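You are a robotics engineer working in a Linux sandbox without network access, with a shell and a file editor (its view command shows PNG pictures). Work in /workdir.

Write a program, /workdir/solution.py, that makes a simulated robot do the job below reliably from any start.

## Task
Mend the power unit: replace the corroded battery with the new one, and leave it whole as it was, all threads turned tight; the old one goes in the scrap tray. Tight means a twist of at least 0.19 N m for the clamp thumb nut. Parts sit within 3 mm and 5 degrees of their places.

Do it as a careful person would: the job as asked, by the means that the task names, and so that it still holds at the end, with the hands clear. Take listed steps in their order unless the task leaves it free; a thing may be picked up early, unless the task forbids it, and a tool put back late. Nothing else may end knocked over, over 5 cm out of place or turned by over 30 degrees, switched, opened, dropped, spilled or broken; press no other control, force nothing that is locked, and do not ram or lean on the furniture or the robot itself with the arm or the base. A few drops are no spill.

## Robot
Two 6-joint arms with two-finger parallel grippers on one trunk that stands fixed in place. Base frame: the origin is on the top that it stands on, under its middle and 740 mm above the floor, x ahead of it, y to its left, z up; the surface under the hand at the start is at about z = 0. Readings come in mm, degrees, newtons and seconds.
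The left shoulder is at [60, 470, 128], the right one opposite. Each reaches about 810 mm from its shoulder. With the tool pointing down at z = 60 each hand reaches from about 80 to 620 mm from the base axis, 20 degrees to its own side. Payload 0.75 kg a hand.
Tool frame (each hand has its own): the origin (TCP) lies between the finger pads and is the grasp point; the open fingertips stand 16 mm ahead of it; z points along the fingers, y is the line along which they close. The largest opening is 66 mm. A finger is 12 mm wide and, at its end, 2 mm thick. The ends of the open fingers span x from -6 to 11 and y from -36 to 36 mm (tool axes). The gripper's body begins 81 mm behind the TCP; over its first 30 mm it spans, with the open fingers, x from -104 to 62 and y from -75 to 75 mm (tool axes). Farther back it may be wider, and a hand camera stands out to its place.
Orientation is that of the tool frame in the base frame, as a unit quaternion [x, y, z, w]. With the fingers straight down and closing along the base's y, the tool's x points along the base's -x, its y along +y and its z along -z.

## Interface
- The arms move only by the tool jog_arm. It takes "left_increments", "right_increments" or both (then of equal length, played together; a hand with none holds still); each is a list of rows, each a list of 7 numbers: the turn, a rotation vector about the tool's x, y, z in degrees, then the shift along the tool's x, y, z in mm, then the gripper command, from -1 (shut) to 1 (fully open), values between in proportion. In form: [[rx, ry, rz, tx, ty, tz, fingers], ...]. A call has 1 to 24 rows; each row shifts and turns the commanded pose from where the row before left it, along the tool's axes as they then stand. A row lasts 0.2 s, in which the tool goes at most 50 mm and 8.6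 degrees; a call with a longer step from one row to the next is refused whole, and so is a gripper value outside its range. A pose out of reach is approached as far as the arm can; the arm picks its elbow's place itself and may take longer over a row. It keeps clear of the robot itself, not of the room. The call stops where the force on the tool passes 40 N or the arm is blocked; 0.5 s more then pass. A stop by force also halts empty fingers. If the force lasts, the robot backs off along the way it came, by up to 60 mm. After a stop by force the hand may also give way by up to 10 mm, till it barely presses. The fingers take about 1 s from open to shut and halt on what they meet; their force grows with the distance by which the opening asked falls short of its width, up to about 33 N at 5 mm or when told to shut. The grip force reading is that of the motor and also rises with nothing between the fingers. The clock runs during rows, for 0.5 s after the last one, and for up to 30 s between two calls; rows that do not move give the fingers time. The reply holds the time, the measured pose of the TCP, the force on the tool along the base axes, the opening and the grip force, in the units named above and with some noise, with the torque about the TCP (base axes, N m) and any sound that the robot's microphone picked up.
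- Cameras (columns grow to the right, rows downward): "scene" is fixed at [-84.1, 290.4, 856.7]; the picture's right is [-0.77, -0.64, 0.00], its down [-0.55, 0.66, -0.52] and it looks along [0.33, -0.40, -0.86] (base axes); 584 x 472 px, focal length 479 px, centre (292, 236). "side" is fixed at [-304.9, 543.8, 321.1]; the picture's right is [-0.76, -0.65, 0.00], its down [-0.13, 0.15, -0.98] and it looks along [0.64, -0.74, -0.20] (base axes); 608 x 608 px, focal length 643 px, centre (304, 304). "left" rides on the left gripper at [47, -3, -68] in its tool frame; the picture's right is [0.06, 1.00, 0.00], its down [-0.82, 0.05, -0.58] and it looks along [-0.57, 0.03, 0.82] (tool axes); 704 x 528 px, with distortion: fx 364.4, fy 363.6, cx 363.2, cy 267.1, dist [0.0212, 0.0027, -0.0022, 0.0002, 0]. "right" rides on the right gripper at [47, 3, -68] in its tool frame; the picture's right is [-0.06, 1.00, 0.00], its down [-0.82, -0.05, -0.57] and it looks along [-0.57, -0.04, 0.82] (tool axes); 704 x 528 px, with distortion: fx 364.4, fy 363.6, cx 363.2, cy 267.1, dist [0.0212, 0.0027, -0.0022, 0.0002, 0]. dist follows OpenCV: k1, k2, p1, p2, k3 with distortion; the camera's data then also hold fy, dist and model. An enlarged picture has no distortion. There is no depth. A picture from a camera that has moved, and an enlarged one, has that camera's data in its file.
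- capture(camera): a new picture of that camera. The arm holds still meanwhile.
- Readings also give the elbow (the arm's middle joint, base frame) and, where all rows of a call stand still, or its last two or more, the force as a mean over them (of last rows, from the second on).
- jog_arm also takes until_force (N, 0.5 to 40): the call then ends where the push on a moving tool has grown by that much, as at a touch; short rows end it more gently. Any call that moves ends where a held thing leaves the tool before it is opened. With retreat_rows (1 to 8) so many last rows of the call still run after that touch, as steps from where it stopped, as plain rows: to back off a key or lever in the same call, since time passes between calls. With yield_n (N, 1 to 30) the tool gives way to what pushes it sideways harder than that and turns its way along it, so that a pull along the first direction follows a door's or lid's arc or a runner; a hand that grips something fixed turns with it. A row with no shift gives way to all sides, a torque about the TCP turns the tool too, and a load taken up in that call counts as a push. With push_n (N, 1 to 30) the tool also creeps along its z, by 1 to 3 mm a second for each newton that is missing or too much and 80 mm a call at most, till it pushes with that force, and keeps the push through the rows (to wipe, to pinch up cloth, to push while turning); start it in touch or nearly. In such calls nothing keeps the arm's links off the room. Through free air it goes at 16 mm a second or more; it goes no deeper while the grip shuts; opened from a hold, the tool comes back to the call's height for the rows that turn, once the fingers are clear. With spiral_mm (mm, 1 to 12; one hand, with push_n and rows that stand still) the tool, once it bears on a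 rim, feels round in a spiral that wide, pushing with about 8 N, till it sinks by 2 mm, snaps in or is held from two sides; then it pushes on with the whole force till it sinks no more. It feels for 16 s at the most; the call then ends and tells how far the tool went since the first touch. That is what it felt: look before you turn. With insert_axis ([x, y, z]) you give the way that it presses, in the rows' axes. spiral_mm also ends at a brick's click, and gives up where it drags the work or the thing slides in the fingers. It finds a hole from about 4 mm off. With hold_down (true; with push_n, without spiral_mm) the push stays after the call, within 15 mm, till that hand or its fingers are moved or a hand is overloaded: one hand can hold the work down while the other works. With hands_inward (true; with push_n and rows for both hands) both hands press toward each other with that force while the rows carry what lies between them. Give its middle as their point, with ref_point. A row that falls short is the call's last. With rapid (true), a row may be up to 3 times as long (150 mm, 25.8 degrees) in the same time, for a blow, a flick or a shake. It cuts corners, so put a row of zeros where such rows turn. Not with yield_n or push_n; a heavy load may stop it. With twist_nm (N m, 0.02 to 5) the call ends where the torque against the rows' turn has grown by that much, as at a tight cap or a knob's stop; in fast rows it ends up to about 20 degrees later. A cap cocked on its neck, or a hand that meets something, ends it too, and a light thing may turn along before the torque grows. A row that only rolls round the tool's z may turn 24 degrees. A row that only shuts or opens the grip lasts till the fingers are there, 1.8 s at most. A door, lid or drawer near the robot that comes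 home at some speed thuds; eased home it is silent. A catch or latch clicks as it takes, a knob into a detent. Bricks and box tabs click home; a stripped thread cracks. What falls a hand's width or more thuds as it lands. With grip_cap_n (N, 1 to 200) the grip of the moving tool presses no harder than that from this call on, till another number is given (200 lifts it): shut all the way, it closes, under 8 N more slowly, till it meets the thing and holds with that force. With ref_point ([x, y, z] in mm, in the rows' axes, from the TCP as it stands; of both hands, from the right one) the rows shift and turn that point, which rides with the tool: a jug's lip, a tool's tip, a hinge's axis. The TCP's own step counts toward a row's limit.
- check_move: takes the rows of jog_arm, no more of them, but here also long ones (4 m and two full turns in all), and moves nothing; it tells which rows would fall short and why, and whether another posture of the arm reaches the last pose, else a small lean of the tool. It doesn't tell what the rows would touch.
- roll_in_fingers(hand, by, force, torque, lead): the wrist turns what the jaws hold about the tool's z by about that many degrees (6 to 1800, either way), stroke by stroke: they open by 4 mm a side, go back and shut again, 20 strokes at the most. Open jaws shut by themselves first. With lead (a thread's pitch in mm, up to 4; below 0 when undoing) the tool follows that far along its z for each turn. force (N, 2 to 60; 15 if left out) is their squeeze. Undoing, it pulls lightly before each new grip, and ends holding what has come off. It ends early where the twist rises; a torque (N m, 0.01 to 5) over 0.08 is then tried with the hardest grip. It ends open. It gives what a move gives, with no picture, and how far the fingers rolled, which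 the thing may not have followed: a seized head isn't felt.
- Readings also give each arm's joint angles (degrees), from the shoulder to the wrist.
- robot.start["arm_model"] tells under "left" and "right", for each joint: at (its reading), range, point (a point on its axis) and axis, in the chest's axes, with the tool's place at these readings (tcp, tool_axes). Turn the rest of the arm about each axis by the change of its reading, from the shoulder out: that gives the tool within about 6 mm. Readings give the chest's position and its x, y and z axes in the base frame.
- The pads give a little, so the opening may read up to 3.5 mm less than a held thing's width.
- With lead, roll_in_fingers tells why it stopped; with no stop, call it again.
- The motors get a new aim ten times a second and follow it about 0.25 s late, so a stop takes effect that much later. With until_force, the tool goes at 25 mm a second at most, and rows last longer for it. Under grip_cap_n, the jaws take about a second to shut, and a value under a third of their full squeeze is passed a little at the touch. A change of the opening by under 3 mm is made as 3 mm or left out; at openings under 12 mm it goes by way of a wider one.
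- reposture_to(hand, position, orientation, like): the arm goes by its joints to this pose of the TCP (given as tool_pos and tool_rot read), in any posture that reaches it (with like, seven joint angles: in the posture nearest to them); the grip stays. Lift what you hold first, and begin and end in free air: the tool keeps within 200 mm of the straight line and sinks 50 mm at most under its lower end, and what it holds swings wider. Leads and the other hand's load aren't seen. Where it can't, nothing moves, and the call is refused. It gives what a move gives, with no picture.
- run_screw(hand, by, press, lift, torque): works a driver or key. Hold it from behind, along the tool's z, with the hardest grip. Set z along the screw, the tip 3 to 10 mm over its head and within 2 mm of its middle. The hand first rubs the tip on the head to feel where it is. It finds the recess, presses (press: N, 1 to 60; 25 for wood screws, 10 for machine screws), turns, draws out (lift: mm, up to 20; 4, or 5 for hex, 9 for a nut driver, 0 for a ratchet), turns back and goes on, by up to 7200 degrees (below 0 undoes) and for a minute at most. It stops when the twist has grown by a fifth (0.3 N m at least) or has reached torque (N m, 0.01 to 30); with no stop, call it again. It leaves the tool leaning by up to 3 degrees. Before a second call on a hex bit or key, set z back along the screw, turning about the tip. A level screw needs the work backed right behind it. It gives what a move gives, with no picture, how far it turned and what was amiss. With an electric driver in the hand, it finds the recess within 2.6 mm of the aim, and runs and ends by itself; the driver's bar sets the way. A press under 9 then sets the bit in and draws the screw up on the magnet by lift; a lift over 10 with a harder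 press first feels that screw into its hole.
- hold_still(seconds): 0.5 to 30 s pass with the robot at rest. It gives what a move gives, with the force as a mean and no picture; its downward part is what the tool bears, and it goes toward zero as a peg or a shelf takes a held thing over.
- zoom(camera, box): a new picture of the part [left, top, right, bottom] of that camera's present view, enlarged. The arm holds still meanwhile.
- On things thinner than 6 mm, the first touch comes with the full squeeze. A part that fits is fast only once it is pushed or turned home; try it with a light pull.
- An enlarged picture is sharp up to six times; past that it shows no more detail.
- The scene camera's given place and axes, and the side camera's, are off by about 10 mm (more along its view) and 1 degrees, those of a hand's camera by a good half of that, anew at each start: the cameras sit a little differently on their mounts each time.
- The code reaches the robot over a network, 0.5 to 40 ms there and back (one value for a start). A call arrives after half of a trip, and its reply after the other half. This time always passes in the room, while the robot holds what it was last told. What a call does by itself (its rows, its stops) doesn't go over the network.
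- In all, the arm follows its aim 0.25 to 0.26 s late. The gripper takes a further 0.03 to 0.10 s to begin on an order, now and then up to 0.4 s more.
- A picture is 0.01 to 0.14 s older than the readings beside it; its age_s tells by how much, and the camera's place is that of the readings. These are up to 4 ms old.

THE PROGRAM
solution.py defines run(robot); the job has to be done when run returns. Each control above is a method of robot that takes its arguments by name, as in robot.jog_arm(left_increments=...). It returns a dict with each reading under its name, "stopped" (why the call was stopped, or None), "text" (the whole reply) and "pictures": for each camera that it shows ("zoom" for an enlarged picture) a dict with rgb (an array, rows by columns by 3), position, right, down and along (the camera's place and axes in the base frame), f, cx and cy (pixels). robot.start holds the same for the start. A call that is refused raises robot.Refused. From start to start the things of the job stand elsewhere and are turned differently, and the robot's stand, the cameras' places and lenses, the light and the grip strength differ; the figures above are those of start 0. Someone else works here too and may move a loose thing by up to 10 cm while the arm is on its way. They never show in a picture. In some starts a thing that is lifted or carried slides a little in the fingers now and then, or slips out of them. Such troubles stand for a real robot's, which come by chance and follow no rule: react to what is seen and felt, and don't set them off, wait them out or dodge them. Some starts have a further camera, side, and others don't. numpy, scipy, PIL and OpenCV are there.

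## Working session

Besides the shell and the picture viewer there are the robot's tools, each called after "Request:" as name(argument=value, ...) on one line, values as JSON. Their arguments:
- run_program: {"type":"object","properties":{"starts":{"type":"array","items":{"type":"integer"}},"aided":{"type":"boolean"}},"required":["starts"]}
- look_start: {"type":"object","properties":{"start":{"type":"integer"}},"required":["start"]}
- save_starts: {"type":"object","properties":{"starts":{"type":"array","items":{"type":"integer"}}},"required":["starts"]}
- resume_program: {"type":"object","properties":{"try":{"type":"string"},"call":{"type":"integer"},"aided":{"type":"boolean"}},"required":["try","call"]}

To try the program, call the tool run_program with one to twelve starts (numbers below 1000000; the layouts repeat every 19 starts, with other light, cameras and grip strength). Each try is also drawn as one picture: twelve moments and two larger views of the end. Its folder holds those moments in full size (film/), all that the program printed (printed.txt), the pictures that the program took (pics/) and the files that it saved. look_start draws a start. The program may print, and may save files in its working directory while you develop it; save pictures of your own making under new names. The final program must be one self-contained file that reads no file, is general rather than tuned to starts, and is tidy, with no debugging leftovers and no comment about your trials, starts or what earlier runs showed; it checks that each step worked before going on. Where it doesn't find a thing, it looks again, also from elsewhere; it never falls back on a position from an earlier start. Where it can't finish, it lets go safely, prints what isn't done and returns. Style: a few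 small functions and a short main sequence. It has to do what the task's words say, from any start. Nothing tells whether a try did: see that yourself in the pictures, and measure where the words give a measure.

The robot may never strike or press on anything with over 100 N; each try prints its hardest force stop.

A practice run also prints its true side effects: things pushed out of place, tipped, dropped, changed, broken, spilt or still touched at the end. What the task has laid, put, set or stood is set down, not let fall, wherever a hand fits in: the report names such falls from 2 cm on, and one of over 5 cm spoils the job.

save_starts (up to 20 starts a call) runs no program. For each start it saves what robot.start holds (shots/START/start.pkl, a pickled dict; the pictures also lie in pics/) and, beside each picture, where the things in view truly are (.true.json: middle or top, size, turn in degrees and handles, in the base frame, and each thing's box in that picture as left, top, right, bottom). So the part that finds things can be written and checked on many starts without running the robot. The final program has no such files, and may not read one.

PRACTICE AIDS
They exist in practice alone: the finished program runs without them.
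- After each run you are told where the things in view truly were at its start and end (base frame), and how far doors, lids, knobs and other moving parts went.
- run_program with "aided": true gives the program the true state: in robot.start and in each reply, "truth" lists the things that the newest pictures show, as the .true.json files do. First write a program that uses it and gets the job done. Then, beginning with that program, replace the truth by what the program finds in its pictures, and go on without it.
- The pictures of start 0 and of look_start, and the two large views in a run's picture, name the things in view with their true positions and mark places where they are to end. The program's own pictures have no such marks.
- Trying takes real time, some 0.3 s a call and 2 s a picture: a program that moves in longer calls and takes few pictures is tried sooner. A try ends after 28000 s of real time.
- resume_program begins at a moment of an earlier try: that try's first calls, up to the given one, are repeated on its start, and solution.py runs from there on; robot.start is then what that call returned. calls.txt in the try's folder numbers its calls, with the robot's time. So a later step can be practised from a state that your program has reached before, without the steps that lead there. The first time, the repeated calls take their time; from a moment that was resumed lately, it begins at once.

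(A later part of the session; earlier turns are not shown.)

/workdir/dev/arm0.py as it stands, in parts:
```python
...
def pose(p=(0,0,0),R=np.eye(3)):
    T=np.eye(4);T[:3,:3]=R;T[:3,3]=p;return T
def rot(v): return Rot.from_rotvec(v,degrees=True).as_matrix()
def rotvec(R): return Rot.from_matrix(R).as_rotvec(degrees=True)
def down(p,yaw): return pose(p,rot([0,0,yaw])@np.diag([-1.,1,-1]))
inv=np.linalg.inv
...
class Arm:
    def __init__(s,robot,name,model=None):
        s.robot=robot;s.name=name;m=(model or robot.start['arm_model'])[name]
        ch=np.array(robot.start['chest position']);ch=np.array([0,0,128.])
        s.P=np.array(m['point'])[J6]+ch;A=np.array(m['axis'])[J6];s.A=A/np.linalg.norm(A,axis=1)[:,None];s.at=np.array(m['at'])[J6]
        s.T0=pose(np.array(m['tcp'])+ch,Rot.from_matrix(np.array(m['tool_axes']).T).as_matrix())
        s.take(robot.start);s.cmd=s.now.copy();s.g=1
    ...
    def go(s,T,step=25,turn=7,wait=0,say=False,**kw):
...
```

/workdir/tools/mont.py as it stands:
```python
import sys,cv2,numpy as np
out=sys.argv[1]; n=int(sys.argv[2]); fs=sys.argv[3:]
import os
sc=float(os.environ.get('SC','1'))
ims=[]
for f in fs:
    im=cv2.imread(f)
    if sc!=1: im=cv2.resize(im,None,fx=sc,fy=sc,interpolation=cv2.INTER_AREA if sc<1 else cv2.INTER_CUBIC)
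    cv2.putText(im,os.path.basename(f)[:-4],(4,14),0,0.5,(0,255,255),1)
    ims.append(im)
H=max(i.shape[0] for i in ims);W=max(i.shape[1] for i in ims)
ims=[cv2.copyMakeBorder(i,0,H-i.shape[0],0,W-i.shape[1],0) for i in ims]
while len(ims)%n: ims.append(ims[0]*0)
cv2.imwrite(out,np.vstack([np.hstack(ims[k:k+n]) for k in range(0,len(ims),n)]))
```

Request:
run_program(starts=[0,1,2,3])

```text
start 0: the program ran to its end; ended at 43 s after 52 calls; force stops 0; side effects: none; picture: runs/004_start0/film.png
truly, at the start (base frame, mm): new battery middle [218.0, 176.0, 28.0], turned 94.0 degrees; battery clamp bar middle [213.0, -80.0, 64.0], turned -90.0 degrees; clamp thumb nut middle [213.0, -12.0, 75.0], turned -90.0 degrees; clamp thumb nut middle [213.0, -148.0, 75.0], turned -90.0 degrees; battery connector middle [242.0, -80.0, 72.0], turned -90.0 degrees; corroded battery middle [213.0, -80.0, 35.0], turned -90.0 degrees; scrap tray top [251.0, -340.0, 4.0], turned -90.0 degrees; lock power unit middle [241.0, -50.0, 39.0], turned -90.0 degrees; leaflet middle [501.0, -3.0, 133.0], turned -98.0 degrees; scrap tray middle [251.0, -340.0, 15.0], turned -90.0 degrees
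truly, at the end (base frame, mm): new battery middle [218.0, 176.0, 28.0], turned 94.0 degrees; battery clamp bar middle [213.0, -80.0, 64.0], turned -90.0 degrees; clamp thumb nut middle [213.0, -12.0, 75.0], turned -90.0 degrees; clamp thumb nut middle [213.0, -148.0, 75.0], turned -90.0 degrees; battery connector middle [242.0, -80.0, 72.0], turned -90.0 degrees; corroded battery middle [213.0, -80.0, 35.0], turned -90.0 degrees; scrap tray top [251.0, -340.0, 4.0], turned -90.0 degrees; lock power unit middle [241.0, -50.0, 39.0], turned -90.0 degrees; leaflet middle [501.0, -3.0, 133.0], turned -98.0 degrees; scrap tray middle [251.0, -340.0, 15.0], turned -90.0 degrees

start 1: the program ran to its end; ended at 43 s after 52 calls; force stops 0; side effects: none; picture: runs/004_start1/film.png
truly, at the start (base frame, mm): new battery middle [435.0, 88.0, 28.0], turned 110.0 degrees; battery clamp bar middle [263.0, -80.0, 64.0], turned -90.0 degrees; clamp thumb nut middle [263.0, -12.0, 75.0], turned -90.0 degrees; clamp thumb nut middle [263.0, -148.0, 75.0], turned -90.0 degrees; battery connector middle [292.0, -80.0, 72.0], turned -90.0 degrees; corroded battery middle [263.0, -80.0, 35.0], turned -90.0 degrees; scrap tray top [301.0, -340.0, 4.0], turned -90.0 degrees; lock power unit middle [291.0, -50.0, 39.0], turned -90.0 degrees; scrap tray middle [301.0, -340.0, 15.0], turned -90.0 degrees; leaflet middle [643.0, -8.0, 133.0], turned -89.0 degrees
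truly, at the end (base frame, mm): new battery middle [435.0, 88.0, 28.0], turned 110.0 degrees; battery clamp bar middle [263.0, -80.0, 64.0], turned -90.0 degrees; clamp thumb nut middle [263.0, -12.0, 75.0], turned -90.0 degrees; clamp thumb nut middle [263.0, -148.0, 75.0], turned -90.0 degrees; battery connector middle [292.0, -80.0, 72.0], turned -90.0 degrees; corroded battery middle [263.0, -80.0, 35.0], turned -90.0 degrees; scrap tray top [301.0, -340.0, 4.0], turned -90.0 degrees; lock power unit middle [291.0, -50.0, 39.0], turned -90.0 degrees; scrap tray middle [301.0, -340.0, 15.0], turned -90.0 degrees; leaflet middle [643.0, -8.0, 133.0], turned -89.0 degrees

start 2: the program ran to its end; ended at 46 s after 52 calls; force stops 0; side effects: none; picture: runs/004_start2/film.png
truly, at the start (base frame, mm): new battery middle [262.0, 190.0, 28.0], turned 36.0 degrees; battery clamp bar middle [213.0, -80.0, 64.0], turned -90.0 degrees; clamp thumb nut middle [213.0, -12.0, 75.0], turned -90.0 degrees; clamp thumb nut middle [213.0, -148.0, 75.0], turned -90.0 degrees; battery connector middle [242.0, -80.0, 72.0], turned -90.0 degrees; corroded battery middle [213.0, -80.0, 35.0], turned -90.0 degrees; scrap tray top [251.0, -340.0, 4.0], turned -90.0 degrees; lock power unit middle [241.0, -50.0, 39.0], turned -90.0 degrees; leaflet middle [567.0, 17.0, 133.0], turned -85.0 degrees; scrap tray middle [251.0, -340.0, 15.0], turned -90.0 degrees; product box middle [646.0, -570.0, 30.0], turned -93.0 degrees
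truly, at the end (base frame, mm): new battery middle [262.0, 190.0, 28.0], turned 36.0 degrees; battery clamp bar middle [213.0, -80.0, 64.0], turned -90.0 degrees; clamp thumb nut middle [213.0, -12.0, 75.0], turned -90.0 degrees; clamp thumb nut middle [213.0, -148.0, 75.0], turned -90.0 degrees; battery connector middle [242.0, -80.0, 72.0], turned -90.0 degrees; corroded battery middle [213.0, -80.0, 35.0], turned -90.0 degrees; scrap tray top [251.0, -340.0, 4.0], turned -90.0 degrees; lock power unit middle [241.0, -50.0, 39.0], turned -90.0 degrees; scrap tray middle [251.0, -340.0, 15.0], turned -90.0 degrees; leaflet middle [567.0, 17.0, 133.0], turned -85.0 degrees

start 3: the program ran to its end; ended at 44 s after 52 calls; force stops 0; side effects: none; picture: runs/004_start3/film.png
truly, at the start (base frame, mm): new battery middle [385.0, 121.0, 28.0], turned -28.0 degrees; battery clamp bar middle [263.0, -130.0, 64.0], turned -90.0 degrees; clamp thumb nut middle [263.0, -62.0, 75.0], turned -90.0 degrees; clamp thumb nut middle [263.0, -198.0, 75.0], turned -90.0 degrees; battery connector middle [292.0, -130.0, 72.0], turned -90.0 degrees; corroded battery middle [263.0, -130.0, 35.0], turned -90.0 degrees; scrap tray top [301.0, -390.0, 4.0], turned -90.0 degrees; lock power unit middle [291.0, -100.0, 39.0], turned -90.0 degrees; leaflet middle [586.0, -113.0, 133.0], turned -100.0 degrees; scrap tray middle [301.0, -390.0, 15.0], turned -90.0 degrees
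truly, at the end (base frame, mm): new battery middle [385.0, 121.0, 28.0], turned -28.0 degrees; battery clamp bar middle [263.0, -130.0, 64.0], turned -90.0 degrees; clamp thumb nut middle [263.0, -62.0, 75.0], turned -90.0 degrees; clamp thumb nut middle [263.0, -198.0, 75.0], turned -90.0 degrees; battery connector middle [292.0, -130.0, 72.0], turned -90.0 degrees; corroded battery middle [263.0, -130.0, 35.0], turned -90.0 degrees; scrap tray top [301.0, -390.0, 4.0], turned -90.0 degrees; lock power unit middle [291.0, -100.0, 39.0], turned -90.0 degrees; scrap tray middle [301.0, -390.0, 15.0], turned -90.0 degrees; leaflet middle [586.0, -113.0, 133.0], turned -100.0 degrees
```

```bash
cd /workdir; python3 -c "
import numpy as np, matplotlib; matplotlib.use('Agg'); import matplotlib.pyplot as P
f,ax=P.subplots(3,6,figsize=(18,9))
for s in range(4):
    L=np.load(f'runs/004_start{s}/log.npy')
    for j in range(6):
        ax[0,j].plot(L[:,j]-L[0,j],L[:,6+j]-L[0,j],'.-');ax[1,j].plot(L[:,j]-L[:,6+j],'.-');ax[1,j].grid(True);ax[2,j].plot(L[:,j]-L[:,6+j],L[:,12+j],'.')
P.tight_layout();P.savefig('/tmp/a.png',dpi=90)
"
```

```text
Traceback (most recent call last):
  File "<string>", line 2, in <module>
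    import numpy as np, matplotlib; matplotlib.use('Agg'); import matplotlib.pyplot as P
    ^^^^^^^^^^^^^^^^^^^^^^^^^^^^^^
ModuleNotFoundError: No module named 'matplotlib'
```

View /tmp/a.png

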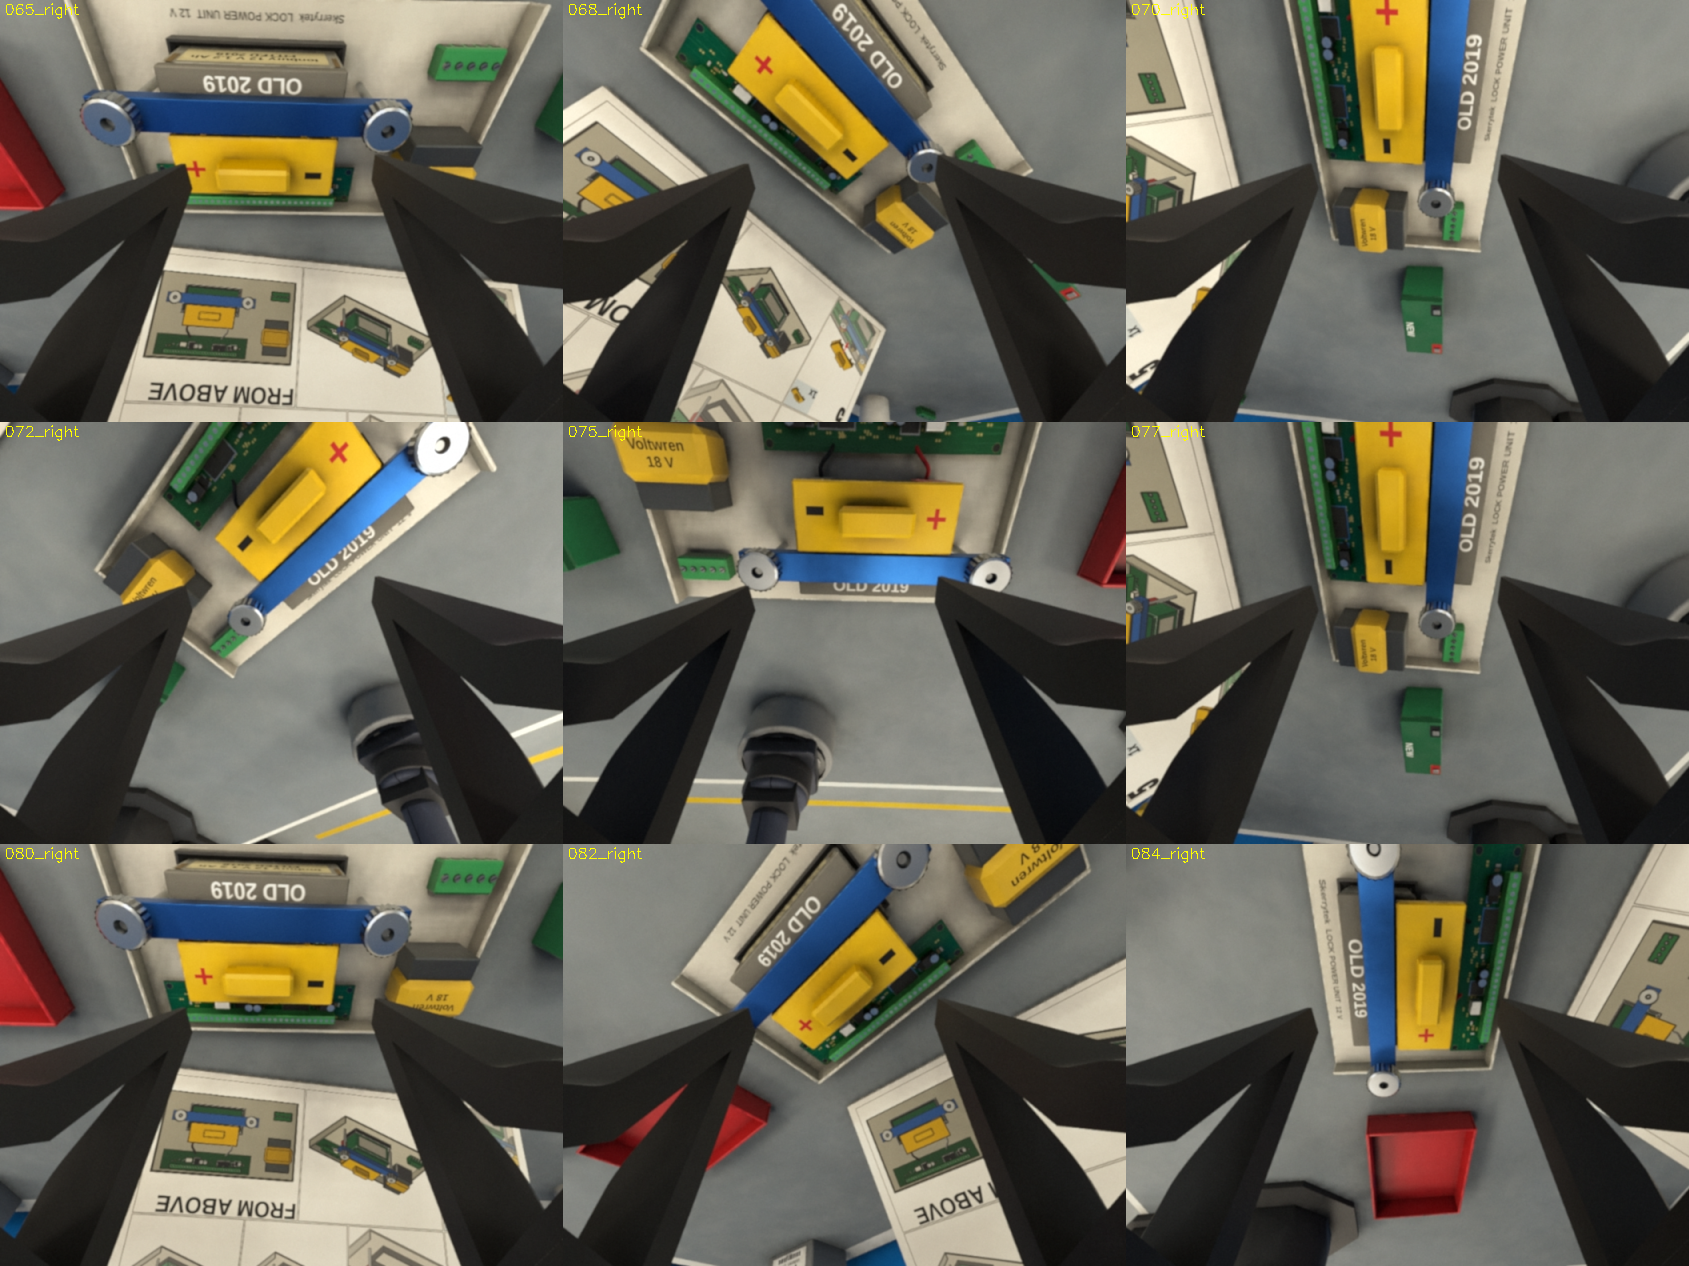

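```bash
cd /workdir; python3 -c "
import numpy as np
np.set_printoptions(precision=2,suppress=True,linewidth=200,floatmode='fixed')
L=np.load(f'runs/004_start0/log.npy');L1=np.load(f'runs/004_start2/log.npy')
for r,r1 in zip(L,L1): print(r[:1]-L[0,:1],r[:6]-r[6:12],r[12:15],'|',r1[:6]-r1[6:12])
"
```

```text
[0.00] [-0.05  0.20  0.60  0.34 -0.56 -0.26] [ 0.21 -0.50 -0.34] | [-0.20 -0.04  0.38  0.80 -0.53 -0.47]
[0.06] [-0.03  0.36  0.27  0.55 -0.17 -0.16] [-0.00 -0.78 -0.11] | [-0.13  0.15 -0.03  0.90 -0.04 -0.24]
[0.12] [0.06 0.43 0.31 0.66 0.00 0.03] [-0.19 -0.79 -0.26] | [-0.24  0.16  0.13  1.06 -0.08 -0.25]
[0.19] [ 0.02  0.12  0.24  0.71 -0.07  0.10] [-0.06  0.21  0.86] | [-0.17  0.30  0.04  0.79  0.16 -0.43]
[0.25] [ 0.05  0.20  0.29  0.55  0.05 -0.22] [-0.12 -0.78 -0.93] | [-0.15  0.15  0.15  1.02  0.18 -0.16]
[0.31] [-0.05  0.34  0.29  0.67 -0.07 -0.22] [-0.04 -0.24 -0.17] | [-0.12  0.11  0.13  0.77  0.27 -0.30]
[0.38] [-0.04  0.22  0.42  0.79 -0.05 -0.11] [-0.26 -0.37 -0.01] | [-0.20  0.14  0.12  1.04  0.34 -0.14]
[0.44] [ 0.05  0.37  0.22  0.43  0.08 -0.17] [ 0.30 -0.78 -0.82] | [-0.22 -0.01  0.18  1.16  0.20 -0.56]
[0.50] [0.13 0.35 0.05 0.50 0.19 0.02] [ 0.07 -0.37  0.19] | [-0.14  0.14  0.00  0.96  0.38 -0.41]
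[0.50] [ 0.09  0.25  0.17  0.57  0.02 -0.04] [ 0.11 -0.15  0.47] | [-0.16  0.15 -0.02  0.96  0.40 -0.42]
[0.46] [ 0.04  0.23 -0.06  0.48  0.05 -0.15] [0.49 0.01 0.85] | [-0.27  0.04 -0.16  0.93  0.27 -0.61]
[0.42] [-0.00  0.07 -0.07  0.36 -0.10 -0.25] [-0.30 -0.30 -0.07] | [-0.31 -0.03 -0.29  0.81  0.15 -0.71]
[0.38] [-0.06 -0.10 -0.02  0.28 -0.21 -0.38] [0.30 0.29 1.50] | [-0.35 -0.24 -0.25  0.76 -0.16 -0.41]
[0.33] [-0.05 -0.23 -0.05  0.20 -0.27 -0.43] [0.05 0.42 0.84] | [-0.37 -0.27 -0.43  0.72 -0.06 -0.50]
[0.29] [-0.12 -0.30 -0.18  0.24 -0.33 -0.09] [0.04 0.24 0.82] | [-0.40 -0.43 -0.37  0.75 -0.22 -0.62]
[0.25] [-0.11 -0.38 -0.12  0.35 -0.35 -0.34] [0.21 0.35 1.01] | [-0.45 -0.52 -0.41  0.76 -0.10 -0.75]
[0.21] [-0.16 -0.55 -0.05  0.38 -0.53 -0.31] [-0.20  0.67  1.18] | [-0.38 -0.61 -0.46  0.90 -0.26 -0.78]
[0.17] [-0.14 -0.58 -0.18  0.49 -0.41 -0.39] [0.26 0.14 0.40] | [-0.38 -0.66 -0.60  0.87 -0.19 -0.53]
[0.12] [-0.12 -0.66 -0.32  0.41 -0.40 -0.43] [0.39 0.23 0.83] | [-0.44 -0.76 -0.59  1.03 -0.04 -0.54]
[0.08] [-0.11 -0.78 -0.29  0.40 -0.07 -0.18] [ 0.15  0.09 -0.46] | [-0.39 -0.79 -0.74  0.89  0.07 -0.54]
[0.04] [-0.07 -0.95 -0.18  0.17 -0.29 -0.19] [0.08 0.76 1.02] | [-0.31 -1.03 -0.58  0.98 -0.25 -0.56]
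[0.00] [-0.12 -0.98 -0.25  0.22 -0.10 -0.32] [-0.04  0.24 -0.35] | [-0.36 -1.05 -0.52  0.88 -0.26 -0.66]
[-0.04] [-0.08 -1.10 -0.26  0.25 -0.22 -0.36] [-0.03  0.20  0.20] | [-0.41 -1.14 -0.40  1.05 -0.49 -0.82]
[-0.08] [-0.06 -1.14 -0.35  0.21 -0.19 -0.25] [-0.01  0.23  0.01] | [-0.38 -1.20 -0.49  0.83  0.00 -0.36]
[-0.12] [-0.10 -1.28 -0.36  0.23 -0.31 -0.37] [-0.44  0.93  0.78] | [-0.39 -1.32 -0.43  0.75 -0.16 -0.35]
[-0.17] [-0.14 -1.34 -0.32  0.43 -0.12 -0.20] [-0.06  0.37  0.04] | [-0.39 -1.40 -0.28  0.97 -0.31 -0.45]
[-0.21] [-0.11 -1.47  0.00  0.39 -0.43 -0.24] [-0.06  0.71  0.30] | [-0.25 -1.45 -0.39  0.76 -0.07 -0.45]
[-0.25] [-0.18 -1.47 -0.21  0.46 -0.37 -0.40] [-0.00  0.97  0.65] | [-0.28 -1.51 -0.50  0.93 -0.10 -0.42]
[-0.29] [-0.10 -1.57 -0.24  0.29 -0.04 -0.37] [ 0.09  0.02 -0.88] | [-0.27 -1.60 -0.54  0.74 -0.14 -0.54]
[-0.33] [-0.08 -1.67 -0.23  0.31 -0.21 -0.27] [-0.09  0.86  0.50] | [-0.38 -1.56 -0.35  0.94 -0.21 -0.52]
[-0.38] [-0.17 -1.74 -0.30  0.33 -0.33 -0.29] [0.07 1.18 0.62] | [-0.38 -1.58 -0.27  1.00 -0.41 -0.59]
[-0.42] [-0.11 -1.77 -0.35  0.18 -0.32 -0.28] [0.14 1.13 0.47] | [-0.46 -1.58 -0.40  0.96 -0.39 -0.75]
[-0.46] [-0.11 -1.73 -0.24  0.51 -0.60 -0.40] [-0.48  1.02  0.41] | [-0.36 -1.36 -0.42  0.76 -0.14 -0.21]
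[-0.50] [-0.18 -1.81 -0.23  0.46 -0.63 -0.05] [ 0.15  0.72 -0.18] | [-0.36 -1.42 -0.53  0.67 -0.20 -0.27]
[-0.50] [-0.14 -1.79 -0.21  0.39 -0.52 -0.01] [0.26 0.82 0.27] | [-0.34 -1.31 -0.67  0.60 -0.02 -0.25]
[-0.38] [-0.06 -1.43  0.10  0.45 -0.11 -0.18] [ 0.50 -0.44 -1.64] | [-0.24 -1.07 -0.25  0.94  0.19 -0.21]
[-0.25] [ 0.05 -1.15  0.38  0.59  0.02 -0.18] [-0.03 -0.20 -1.39] | [-0.14 -0.73 -0.21  0.98  0.54 -0.45]
[-0.12] [ 0.04 -0.76  0.06  0.78  0.14  0.00] [ 0.20 -0.27 -1.20] | [-0.20 -0.49  0.09  1.02  0.11 -0.26]
[0.00] [ 0.04 -0.47  0.21  0.60 -0.10 -0.22] [-0.39 -0.02  0.15] | [-0.17 -0.11 -0.08  1.08  0.38 -0.33]
[0.12] [ 0.05 -0.15  0.34  0.66 -0.07  0.02] [-0.31 -0.40 -0.81] | [-0.10  0.07  0.08  1.00  0.21  0.14]
[0.25] [ 0.18  0.16  0.06  0.40  0.26 -0.07] [-0.20 -0.30 -0.64] | [-0.15  0.43 -0.30  0.96  0.51 -0.16]
[0.38] [ 0.02  0.38  0.28  0.72  0.07 -0.04] [-0.29 -0.36 -0.56] | [-0.25  0.46 -0.13  1.14  0.23 -0.46]
[0.50] [ 0.10  0.67 -0.01  0.67  0.35 -0.12] [-0.17 -0.45 -0.56] | [-0.23  0.38  0.18  1.25  0.34 -0.21]
[0.50] [ 0.06  0.61  0.00  0.74  0.25 -0.18] [-0.42 -0.71 -0.45] | [-0.28  0.37  0.07  1.20  0.35 -0.26]
[0.25] [-0.10 -0.12 -0.35  0.26 -0.60 -0.32] [0.11 0.43 1.40] | [-0.29 -0.18 -0.38  0.60 -0.28 -0.56]
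[0.00] [-0.21 -0.69 -0.40  0.19 -0.59 -0.41] [0.28 1.02 1.23] | [-0.42 -0.77 -0.97  0.99 -0.13 -0.42]
[-0.25] [-0.24 -1.31 -0.37  0.31 -0.43 -0.35] [0.14 0.68 0.61] | [-0.39 -1.25 -1.05  0.81 -0.13 -0.51]
[-0.50] [-0.22 -1.78 -0.44  0.06 -0.54 -0.35] [0.40 0.83 0.50] | [-0.49 -1.50 -0.91  0.73 -0.26 -0.58]
[0.00] [ 0.10 -0.48  0.67  0.37 -0.21 -0.04] [-0.18 -0.50 -0.91] | [-0.17 -0.28  0.19  1.14  0.14 -0.19]
```

```bash
cd /workdir; cat > dev/vis0.py <<'E'
import numpy as np, cv2, json, itertools
from scipy.spatial import ConvexHull
from scipy.ndimage import map_coordinates
from arm0 import pose,rot,rotvec,inv,down
def carry(T,p): return np.asarray(p,float)@T[:3,:3].T+T[:3,3]
def load(f):
    d=json.load(open(f[:-4]+'.json'));d['rgb']=cv2.imread(f)[:,:,::-1].copy();return Pic(d)
class Pic:
    def __init__(s,d):
        s.rgb=d['rgb'];s.img=cv2.GaussianBlur(d['rgb'].astype(np.float32),(0,0),0.7)
        s.T=pose(d['position'],__import__('scipy').spatial.transform.Rotation.from_matrix(np.array([d['right'],d['down'],d['along']]).T).as_matrix())
        s.f=np.array([d['f'],d.get('fy',d['f'])]);s.c=np.array([d['cx'],d['cy']])-.5;s.dist=np.array(d.get('dist',np.zeros(5)),float)
        s.K=np.array([[s.f[0],0,s.c[0]],[0,s.f[1],s.c[1]],[0,0,1]])
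    def pix(s,P):
        x=P[...,:2]/np.maximum(P[...,2:],1e-3);r2=np.minimum((x*x).sum(-1,keepdims=True),4);k1,k2,p1,p2,_=s.dist
        return (x*(1+k1*r2+k2*r2*r2+2*(x@[p2,p1])[...,None])+r2*[p2,p1])*s.f+s.c
    def rays(s,uv):
        x=cv2.undistortPoints(np.array(uv,float).reshape(-1,1,2),s.K,s.dist)[:,0];return np.c_[x,np.ones(len(x))]
    def at(s,uv):
        return cv2.remap(s.img,uv[...,0].astype(np.float32),uv[...,1].astype(np.float32),cv2.INTER_LINEAR,borderMode=cv2.BORDER_REPLICATE)
class Solid:
    def __init__(s,pts,colour,use=True):
        s.pts=np.array(pts,float);s.colour=np.array(colour,float);s.use=use
        h=ConvexHull(s.pts);eq=h.equations
        s.planes=eq[np.unique(eq.round(5),axis=0,return_index=True)[1]]
        e=[(i,j,*np.delete(h.simplices[i],k)) for i,nb in enumerate(h.neighbors) for k,j in enumerate(nb) if j>i and eq[i,:3]@eq[j,:3]<.99999]
        e=np.array(e);s.sides=eq[e[:,:2]];s.ends=s.pts[e[:,2:]]
    def hit(s,eye,d):
        den=d@s.planes[:,:3].T;t=-(s.planes[:,:3]@eye+s.planes[:,3])/np.where(np.abs(den)<1e-9,1e-9,den)
        near=np.where(den<-1e-9,t,0).max(1);far=np.where(den>-1e-9,t,np.inf).min(1)
        return np.where(near<far,near,np.inf)
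def box(x,y,z,colour,bevel=0,use=True):
    c=np.array(list(itertools.product(x,y,z)),float)
    if bevel:
        inw=np.sign(c.mean(0)-c)*bevel;c=np.vstack([c+inw*m for m in 1-np.eye(3)])
    return Solid(c,colour,use)
def drum(x,y,r,z,colour,n=24,use=True):
    a=np.arange(n)*2*np.pi/n
    return Solid([[x+r*np.cos(t),y+r*np.sin(t),h] for t in a for h in z],colour,use)
TABLE=np.array([120.,122,120])
def cast(scene,d):
    """scene: list of (solids, T obj->cam). returns depth, colour"""
    best=np.full(len(d),np.inf);col=np.tile(TABLE,(len(d),1))
    for solids,T in scene:
        eye=inv(T)[:3,3];dd=d@T[:3,:3]
        for s in solids:
            t=s.hit(eye,dd);m=t<best;best[m]=t[m];col[m]=s.colour
    return best,col
def outline(pic,solids,T,others=(),gap=5):
    eye=inv(T)[:3,3];P=[];D=[];C=[];ID=[];I=[]
    for k,s in enumerate(solids):
        if not s.use: continue
        f=s.sides@np.r_[eye,1]>0;e=s.ends[f[:,0]!=f[:,1]];ec=carry(T,e);e=e[(ec[...,2]>15).any(1)]
        if not len(e): continue
        L=np.linalg.norm(e[:,1]-e[:,0],axis=1);z=np.maximum(carry(T,e.mean(1))[:,2],40)
        n=np.maximum(1,np.round(L*pic.f[0]/z/gap)).astype(int);i=np.repeat(np.arange(len(e)),n);u=np.concatenate([(np.arange(m)+.5)/m for m in n])
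        P.append(e[i,0]+u[:,None]*(e[i,1]-e[i,0]));D.append((e[i,1]-e[i,0])/L[i,None]);C.append(np.tile(s.colour,(len(i),1)));ID.append(np.full(len(i),k));I.append(np.tile(s.pts.mean(0),(len(i),1)))
    P,D,C,ID,I=map(np.concatenate,(P,D,C,ID,I))
    Pc=carry(T,P);uv=pic.pix(Pc);h,w=pic.img.shape[:2]
    ok=(Pc[:,2]>15)&(uv>4).all(1)&(uv<[w-5,h-5]).all(1)
    P,D,C,ID,I,Pc,uv=[a[ok] for a in (P,D,C,ID,I,Pc,uv)]
    t=pic.pix(carry(T,P+.1*D))-uv;N=t[:,::-1]*[1,-1];N/=np.linalg.norm(N,axis=1)[:,None]+1e-12
    N*=-np.sign(((pic.pix(carry(T,P+.01*(I-P)))-uv)*N).sum(1))[:,None]
    if not len(P): return P,uv,N,C,ID
    sc=[(solids,T),*others]
    zo,co=cast(sc,pic.rays(uv+1.5*N));zi,ci=cast(sc,pic.rays(uv-1.5*N))
    ok=(ci==C).all(1)&(zo>Pc[:,2]-3)&(np.abs(zi-Pc[:,2])<25)&(np.linalg.norm(co-C,axis=1)>25)
    return P[ok],uv[ok],N[ok],(C-co)[ok],ID[ok]
def edge_scores(pic,uv,N,dc,R):
    u=np.arange(-R-1,R+2);prof=pic.at(uv[:,None]+u[None,:,None]*N[:,None])
    g=prof[:,:-2]-prof[:,2:];d=dc/np.linalg.norm(dc,axis=1)[:,None]
    return (g*d[:,None]).sum(-1)
def nudge(T,x,c):
    R=rot(x[3:]);return T@pose(c-R@c+x[:3],R)
def jac(pic,T,P,N,c):
    uv=pic.pix(carry(T,P))
    return np.stack([((pic.pix(carry(nudge(T,.01*e,c),P))-uv)*N).sum(1)/.01 for e in np.eye(6)],1)
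def peaks(pic,uv,N,dc,R):
    S=edge_scores(pic,uv,N,dc,R+1);u=np.arange(-R,R+1)
    mid=S[:,1:-1];pk=(mid>=S[:,:-2])&(mid>=S[:,2:])
    k=np.argmax(np.where(pk,np.sqrt(np.maximum(mid,0))*np.exp(-.5*(u/R)**2),0),1);i=np.arange(len(k))
    a,b,c=S[i,k],S[i,k+1],S[i,k+2]
    return u[k]+np.clip(.5*(a-c)/np.minimum(a-2*b+c,-1e-6),-.5,.5),pk[i,k]&(b>5)
def fit(pic,solids,T,others=(),sig=(5,5,5,3,3,3),Rs=(20,14,10,7,5,3,3),c=None):
    T0=T;x=np.zeros(6);W=np.diag(1/np.array(sig,float)**2)
    if c is None: c=np.zeros(3)
    for R in Rs:
        P,uv,N,dc,ID=outline(pic,solids,T,others)
        r,ok=peaks(pic,uv,N,dc,R);J=jac(pic,T,P,N,c);dx=np.zeros(6)
        for sc in (R/2,R/3,R/4,R/6,R/6):
            w=ok/(1+((r-J@dx)/sc)**2)**2/sc**2*.1
            dx=np.linalg.solve(J.T@(w[:,None]*J)+W,J.T@(w*r)-W@x)
        x=x+dx;T=nudge(T0,x,c)
    res=r-J@dx
    return T,(ok&(np.abs(res)<1)).mean(),(uv,N,r,ok,ID,res)
def draw(pic,info,k=2):
    uv,N,r,ok,ID,res=info;im=cv2.resize(pic.rgb[:,:,::-1],None,fx=k,fy=k,interpolation=cv2.INTER_CUBIC)
    for p,o,e in zip(uv,ok,res): cv2.circle(im,tuple(np.round(((p+.5)*k-.5)*8).astype(int)),8,(0,255,0) if o and abs(e)<1 else (0,0,255),-1,cv2.LINE_AA,3)
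    return im
def ortho(pic,T,z,x=(-60,115),y=(-115,175),s=4):
    X,Y=np.meshgrid(np.arange(x[1],x[0],-1/s),np.arange(y[1],y[0],-1/s),indexing='ij')
    uv=pic.pix(carry(T,np.stack([X,Y,np.full_like(X,z)],-1))).astype(np.float32)
    im=cv2.remap(pic.rgb,uv[...,0],uv[...,1],cv2.INTER_CUBIC)[:,:,::-1].copy()
    for v in range(int(np.ceil(x[0]/10))*10,x[1],10):
        r=int((x[1]-v)*s);im[r:r+1,::3]=(255,0,255);cv2.putText(im,str(v),(0,r),0,.4,(0,255,255),1)
    for v in range(int(np.ceil(y[0]/10))*10,y[1],10):
        r=int((y[1]-v)*s);im[::3,r:r+1]=(255,0,255);cv2.putText(im,str(v),(r,10),0,.35,(0,255,255),1)
    return im
E
cat > dev/model0.py <<'E'
from vis0 import *
CREAM=(200,190,168);BLUE=(25,70,140);YEL=(215,160,25);GREY=(105,98,85);METAL=(170,175,185);BLACK=(35,33,32);GREEN=(30,100,50)
BASE=[box((-47,103),(-100,160),(0,3),CREAM),box((100,103),(-100,160),(0,20),CREAM),box((-47,103),(-100,-97),(0,20),CREAM),box((-47,103),(157,160),(0,20),CREAM)]
BAR=[box((-9,9),(-82,82),(59,69),BLUE)]
CONN=[box((10,48),(-46,46),(63,73),YEL),box((22,36),(-20,20),(73,85),YEL)]
OLD=[box((-21.5,21.5),(-48.5,48.5),(7,59),GREY)]
NUTS=[drum(0,y,12,(69,81),METAL) for y in (68,-68)]
E
cat > /tmp/t.py <<'E'
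import sys;sys.path.insert(0,'/workdir/dev')
from model0 import *
import glob,time
U=pose([213,-80,0])
for f in sorted(glob.glob('runs/003_start0/pics/0[6-9]*_right.png')):
    p=load(f);t=time.time()
    T,q,info=fit(p,BASE+BAR+CONN+OLD+NUTS,inv(p.T)@U,Rs=(40,30,25,20,14,10,7,5,3,3),sig=(15,15,15,6,6,6),c=np.array([0,0,60.]))
    C=U@inv(T);print(f[-13:],round(q,2),C[:3,3]-p.T[:3,3],rotvec(C[:3,:3]@p.T[:3,:3].T),time.time()-t)
    cv2.imwrite('/tmp/f'+f[-13:-10]+'.png',draw(p,info,1))
E
python3 /tmp/t.py; SC=0.8 python3 tools/mont.py /tmp/a.png 3 /tmp/f0*.png
```

```text
065_right.png 0.27 [-11.88  -3.01 -11.92] [ 0.82 -6.21  4.66] 0.08992457389831543
068_right.png 0.44 [-13.22  -0.38   0.09] [ 1.05 -5.23  4.81] 0.07278156280517578
070_right.png 0.7 [-10.9   14.13   5.34] [ 0.01 -5.61  5.06] 0.06340360641479492
072_right.png 0.63 [-11.42   7.93   6.98] [ 1.6  -6.41  4.66] 0.06887650489807129
075_right.png 0.34 [-3.24 21.32 -5.41] [-3.06 -2.2   6.98] 0.0673058032989502
077_right.png 0.69 [-10.74  14.77   6.07] [-0.14 -5.55  4.91] 0.06459259986877441
080_right.png 0.3 [-18.62 -10.3  -15.94] [ 1.75 -7.88  5.  ] 0.07848739624023438
082_right.png 0.45 [-14.15  -7.77   2.24] [ 1.78 -5.21  4.88] 0.07024264335632324
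084_right.png 0.54 [-11.63   1.99   6.64] [ 1.96 -5.37  4.93] 0.07028484344482422
```

View /tmp/a.png

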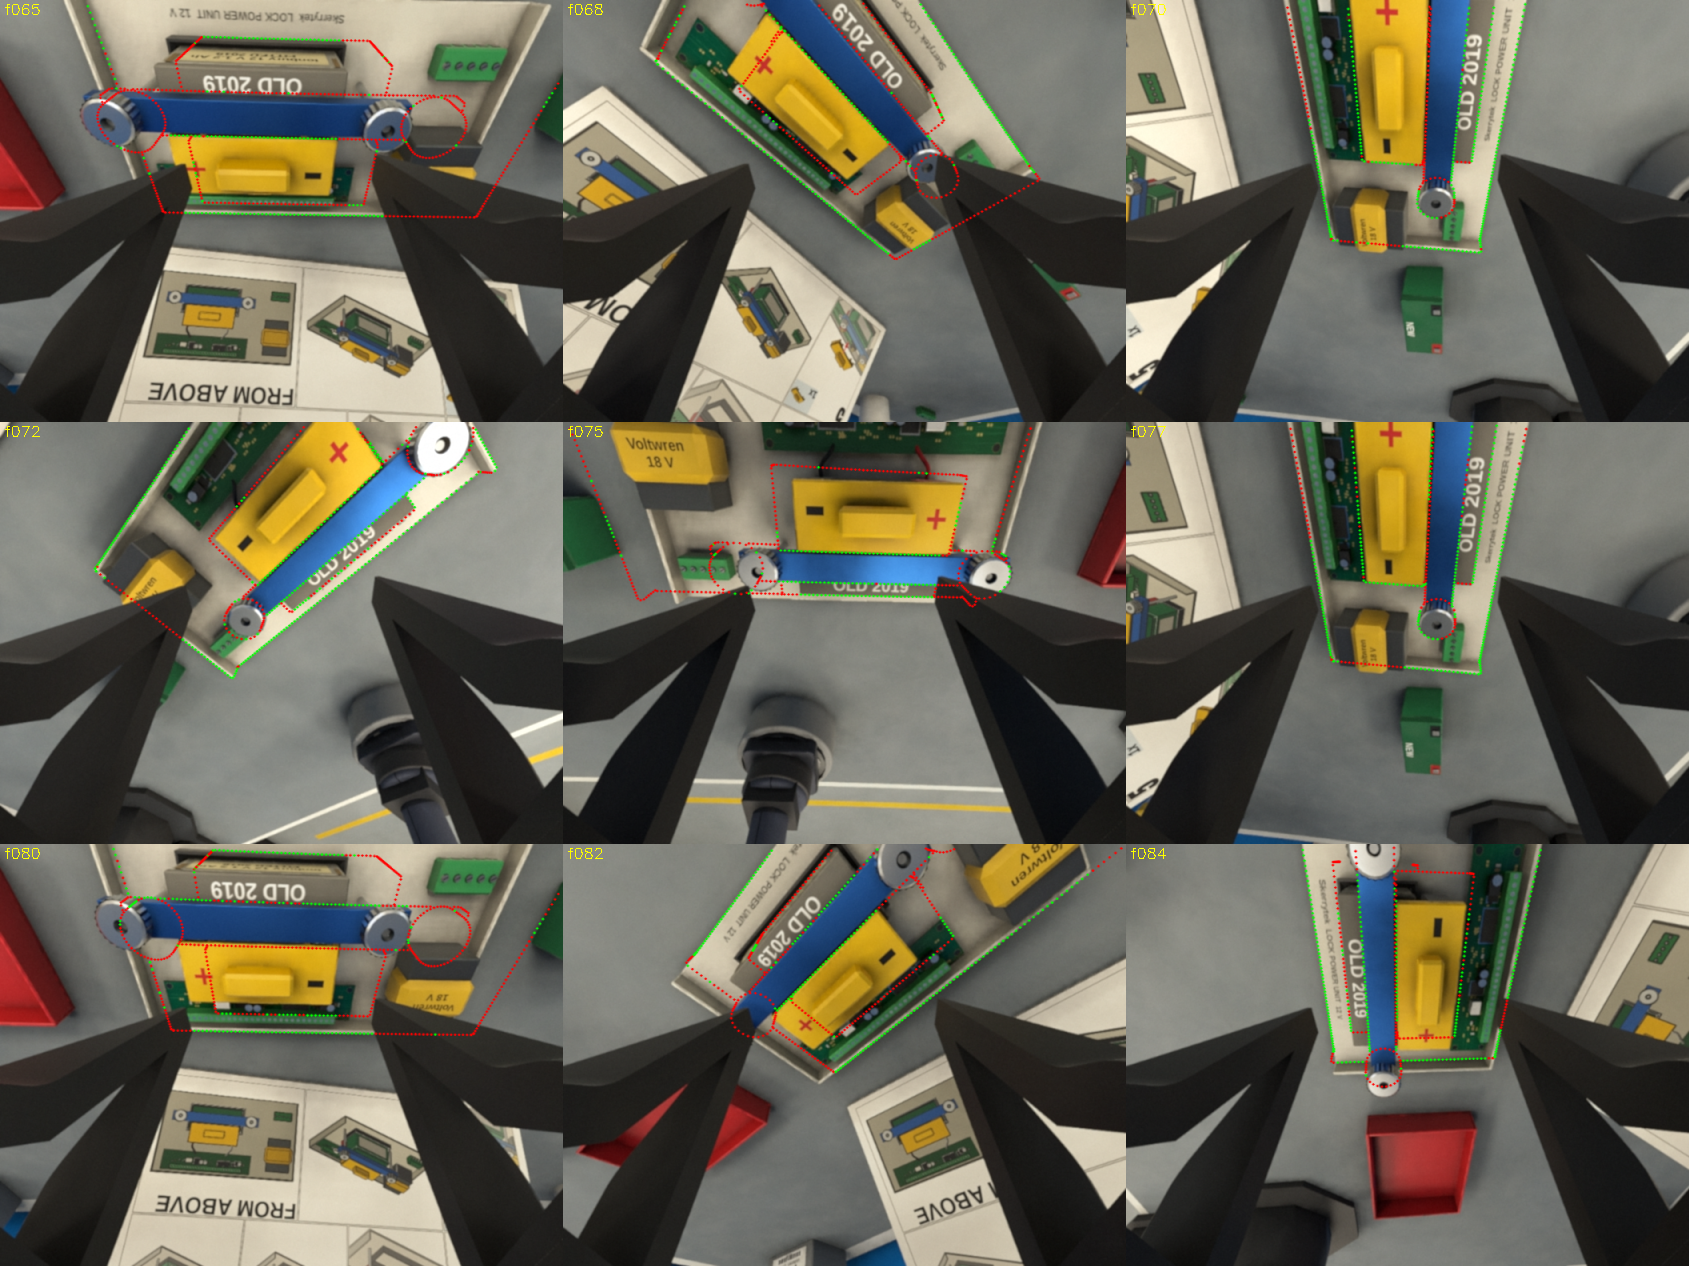

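```bash
cd /workdir; cat > /tmp/t.py <<'E'
import sys;sys.path.insert(0,'/workdir/dev')
from model0 import *
import glob,time,pickle
U=pose([213,-80,0]);res={}
for f in sorted(glob.glob('runs/003_start0/pics/0[6-9]*_right.png')):
    p=load(f);t=time.time();best=None
    for dx,dy in itertools.product((-6,0,6),(-6,0,6)):
        C=pose(p.T[:3,3]+[-11+dx,14+dy,5],rot([0,-5.6,5])@p.T[:3,:3])
        o=fit(p,BASE+BAR+CONN+OLD+NUTS,inv(C)@U,Rs=(20,14,10,7,5,3,3),sig=(15,15,15,6,6,6),c=np.array([0,0,60.]))
        if best is None or o[1]>best[1]: best=o
    T,q,info=best
    C=U@inv(T);print(f[-13:],round(q,2),C[:3,3]-p.T[:3,3],rotvec(C[:3,:3]@p.T[:3,:3].T),time.time()-t)
    cv2.imwrite('/tmp/f'+f[-13:-10]+'.png',draw(p,info,1));res[f]=T
pickle.dump(res,open('/tmp/poses.pkl','wb'))
E
python3 /tmp/t.py
cat > solution.py <<'E'
import sys,pickle; sys.path.insert(0,'/workdir/dev')
from arm0 import *
def run(robot):
    a=Arm(robot,'right');l=Arm(robot,'left')
    l.go(down([280,330,300],0))
    a.go(down([230,-80,250],90))
    a.go(down([230,-220,250],90));robot.capture(camera='right')
    for g in (1,0.3,-0.3,-0.6,-1):
        a.g=g;a.go(a.cmd,wait=5,say=True);robot.capture(camera='right');robot.zoom(camera='right',box=[223,140,503,350])
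    a.g=1;a.go(a.cmd,wait=5,say=True)
E
```

```text
065_right.png 0.45 [-24.46  11.3   -6.43] [ 1.86 -9.37  5.32] 0.47763991355895996
068_right.png 0.52 [-13.22   8.94  -0.18] [ 1.26 -5.28  4.88] 0.40555238723754883
070_right.png 0.7 [-10.95  14.16   5.34] [ 0.   -5.63  5.07] 0.3746187686920166
072_right.png 0.68 [-11.4   13.93   9.27] [ 0.49 -6.5   5.03] 0.4343903064727783
075_right.png 0.57 [-11.58  13.81  10.56] [ 1.33 -6.66  4.95] 0.42355823516845703
077_right.png 0.7 [-10.85  14.77   6.04] [-0.13 -5.59  4.94] 0.3745131492614746
080_right.png 0.41 [-27.82   8.33  -4.45] [ 1.9  -9.75  5.06] 0.4669070243835449
082_right.png 0.58 [-14.1   13.31   2.46] [ 1.94 -5.18  4.95] 0.4416975975036621
084_right.png 0.55 [-11.58  12.04   7.34] [ 2.71 -5.37  4.92] 0.39731740951538086
```

Request:
run_program(starts=[0], aided=true)

```text
start 0: the program ran to its end; ended at 20 s after 20 calls; force stops 0; side effects: none; picture: runs/005_start0/film.png
truly, at the start (base frame, mm): new battery middle [218.0, 176.0, 28.0], turned 94.0 degrees; battery clamp bar middle [213.0, -80.0, 64.0], turned -90.0 degrees; clamp thumb nut middle [213.0, -12.0, 75.0], turned -90.0 degrees; clamp thumb nut middle [213.0, -148.0, 75.0], turned -90.0 degrees; battery connector middle [242.0, -80.0, 72.0], turned -90.0 degrees; corroded battery middle [213.0, -80.0, 35.0], turned -90.0 degrees; scrap tray top [251.0, -340.0, 4.0], turned -90.0 degrees; lock power unit middle [241.0, -50.0, 39.0], turned -90.0 degrees; leaflet middle [501.0, -3.0, 133.0], turned -98.0 degrees; scrap tray middle [251.0, -340.0, 15.0], turned -90.0 degrees
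truly, at the end (base frame, mm): new battery middle [218.0, 176.0, 28.0], turned 94.0 degrees; battery clamp bar middle [213.0, -80.0, 64.0], turned -90.0 degrees; clamp thumb nut middle [213.0, -12.0, 75.0], turned -90.0 degrees; clamp thumb nut middle [213.0, -148.0, 75.0], turned -90.0 degrees; battery connector middle [242.0, -80.0, 72.0], turned -90.0 degrees; corroded battery middle [213.0, -80.0, 35.0], turned -90.0 degrees; scrap tray top [251.0, -340.0, 4.0], turned -90.0 degrees; scrap tray middle [251.0, -340.0, 15.0], turned -90.0 degrees; lock power unit middle [241.0, -50.0, 39.0], turned -90.0 degrees; leaflet middle [501.0, -3.0, 133.0], turned -98.0 degrees
t 9.7 now [ 230.7 -216.   245.3] err [ 0.7  4.  -4.7] F [1.2 3.7 2.4] M [-0.13  0.02 -0.01] w 65.9 0.0 None []
t 11.8 now [ 230.6 -216.4  245.4] err [ 0.6  3.6 -4.6] F [3.1 3.8 1.7] M [-0.08  0.08  0.02] w 42.9 0.1 None []
t 13.8 now [ 230.7 -216.5  245.7] err [ 0.7  3.5 -4.3] F [ 1.2  0.9 -0.8] M [ 0.01 -0.06  0.02] w 22.9 0.0 None []
t 15.8 now [ 230.5 -216.7  245.8] err [ 0.5  3.3 -4.2] F [1.  1.7 0.7] M [-0.03 -0.01 -0.02] w 12.9 0.0 None []
t 17.7 now [ 230.5 -216.8  245.9] err [ 0.5  3.2 -4.1] F [1.1 1.7 0.2] M [-0.09  0.02  0.  ] w 0.0 25.2 None []
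t 20.3 now [ 230.4 -216.9  246.1] err [ 0.4  3.1 -3.9] F [1.2 1.  0. ] M [-0.05  0.01  0.  ] w 65.9 0.1 None []
```

```bash
cd /workdir; P=runs/005_start0/pics; ls $P | tr '\n' ' '; Z=($P/*zoom.png); R=($P/*right.png); SC=0.8 python3 tools/mont.py /tmp/a.png 3 ${R[2]} ${R[4]} ${R[6]} ${Z[0]} ${Z[2]} ${Z[4]}
```

```text
000_left.json 000_left.png 000_right.json 000_right.png 000_scene.json 000_scene.png 000_side.json 000_side.png 005_right.json 005_right.png 007_right.json 007_right.png 008_zoom.json 008_zoom.png 011_right.json 011_right.png 012_zoom.json 012_zoom.png 014_right.json 014_right.png 015_zoom.json 015_zoom.png 017_right.json 017_right.png 018_zoom.json 018_zoom.png 021_right.json 021_right.png 022_zoom.json 022_zoom.png 
```

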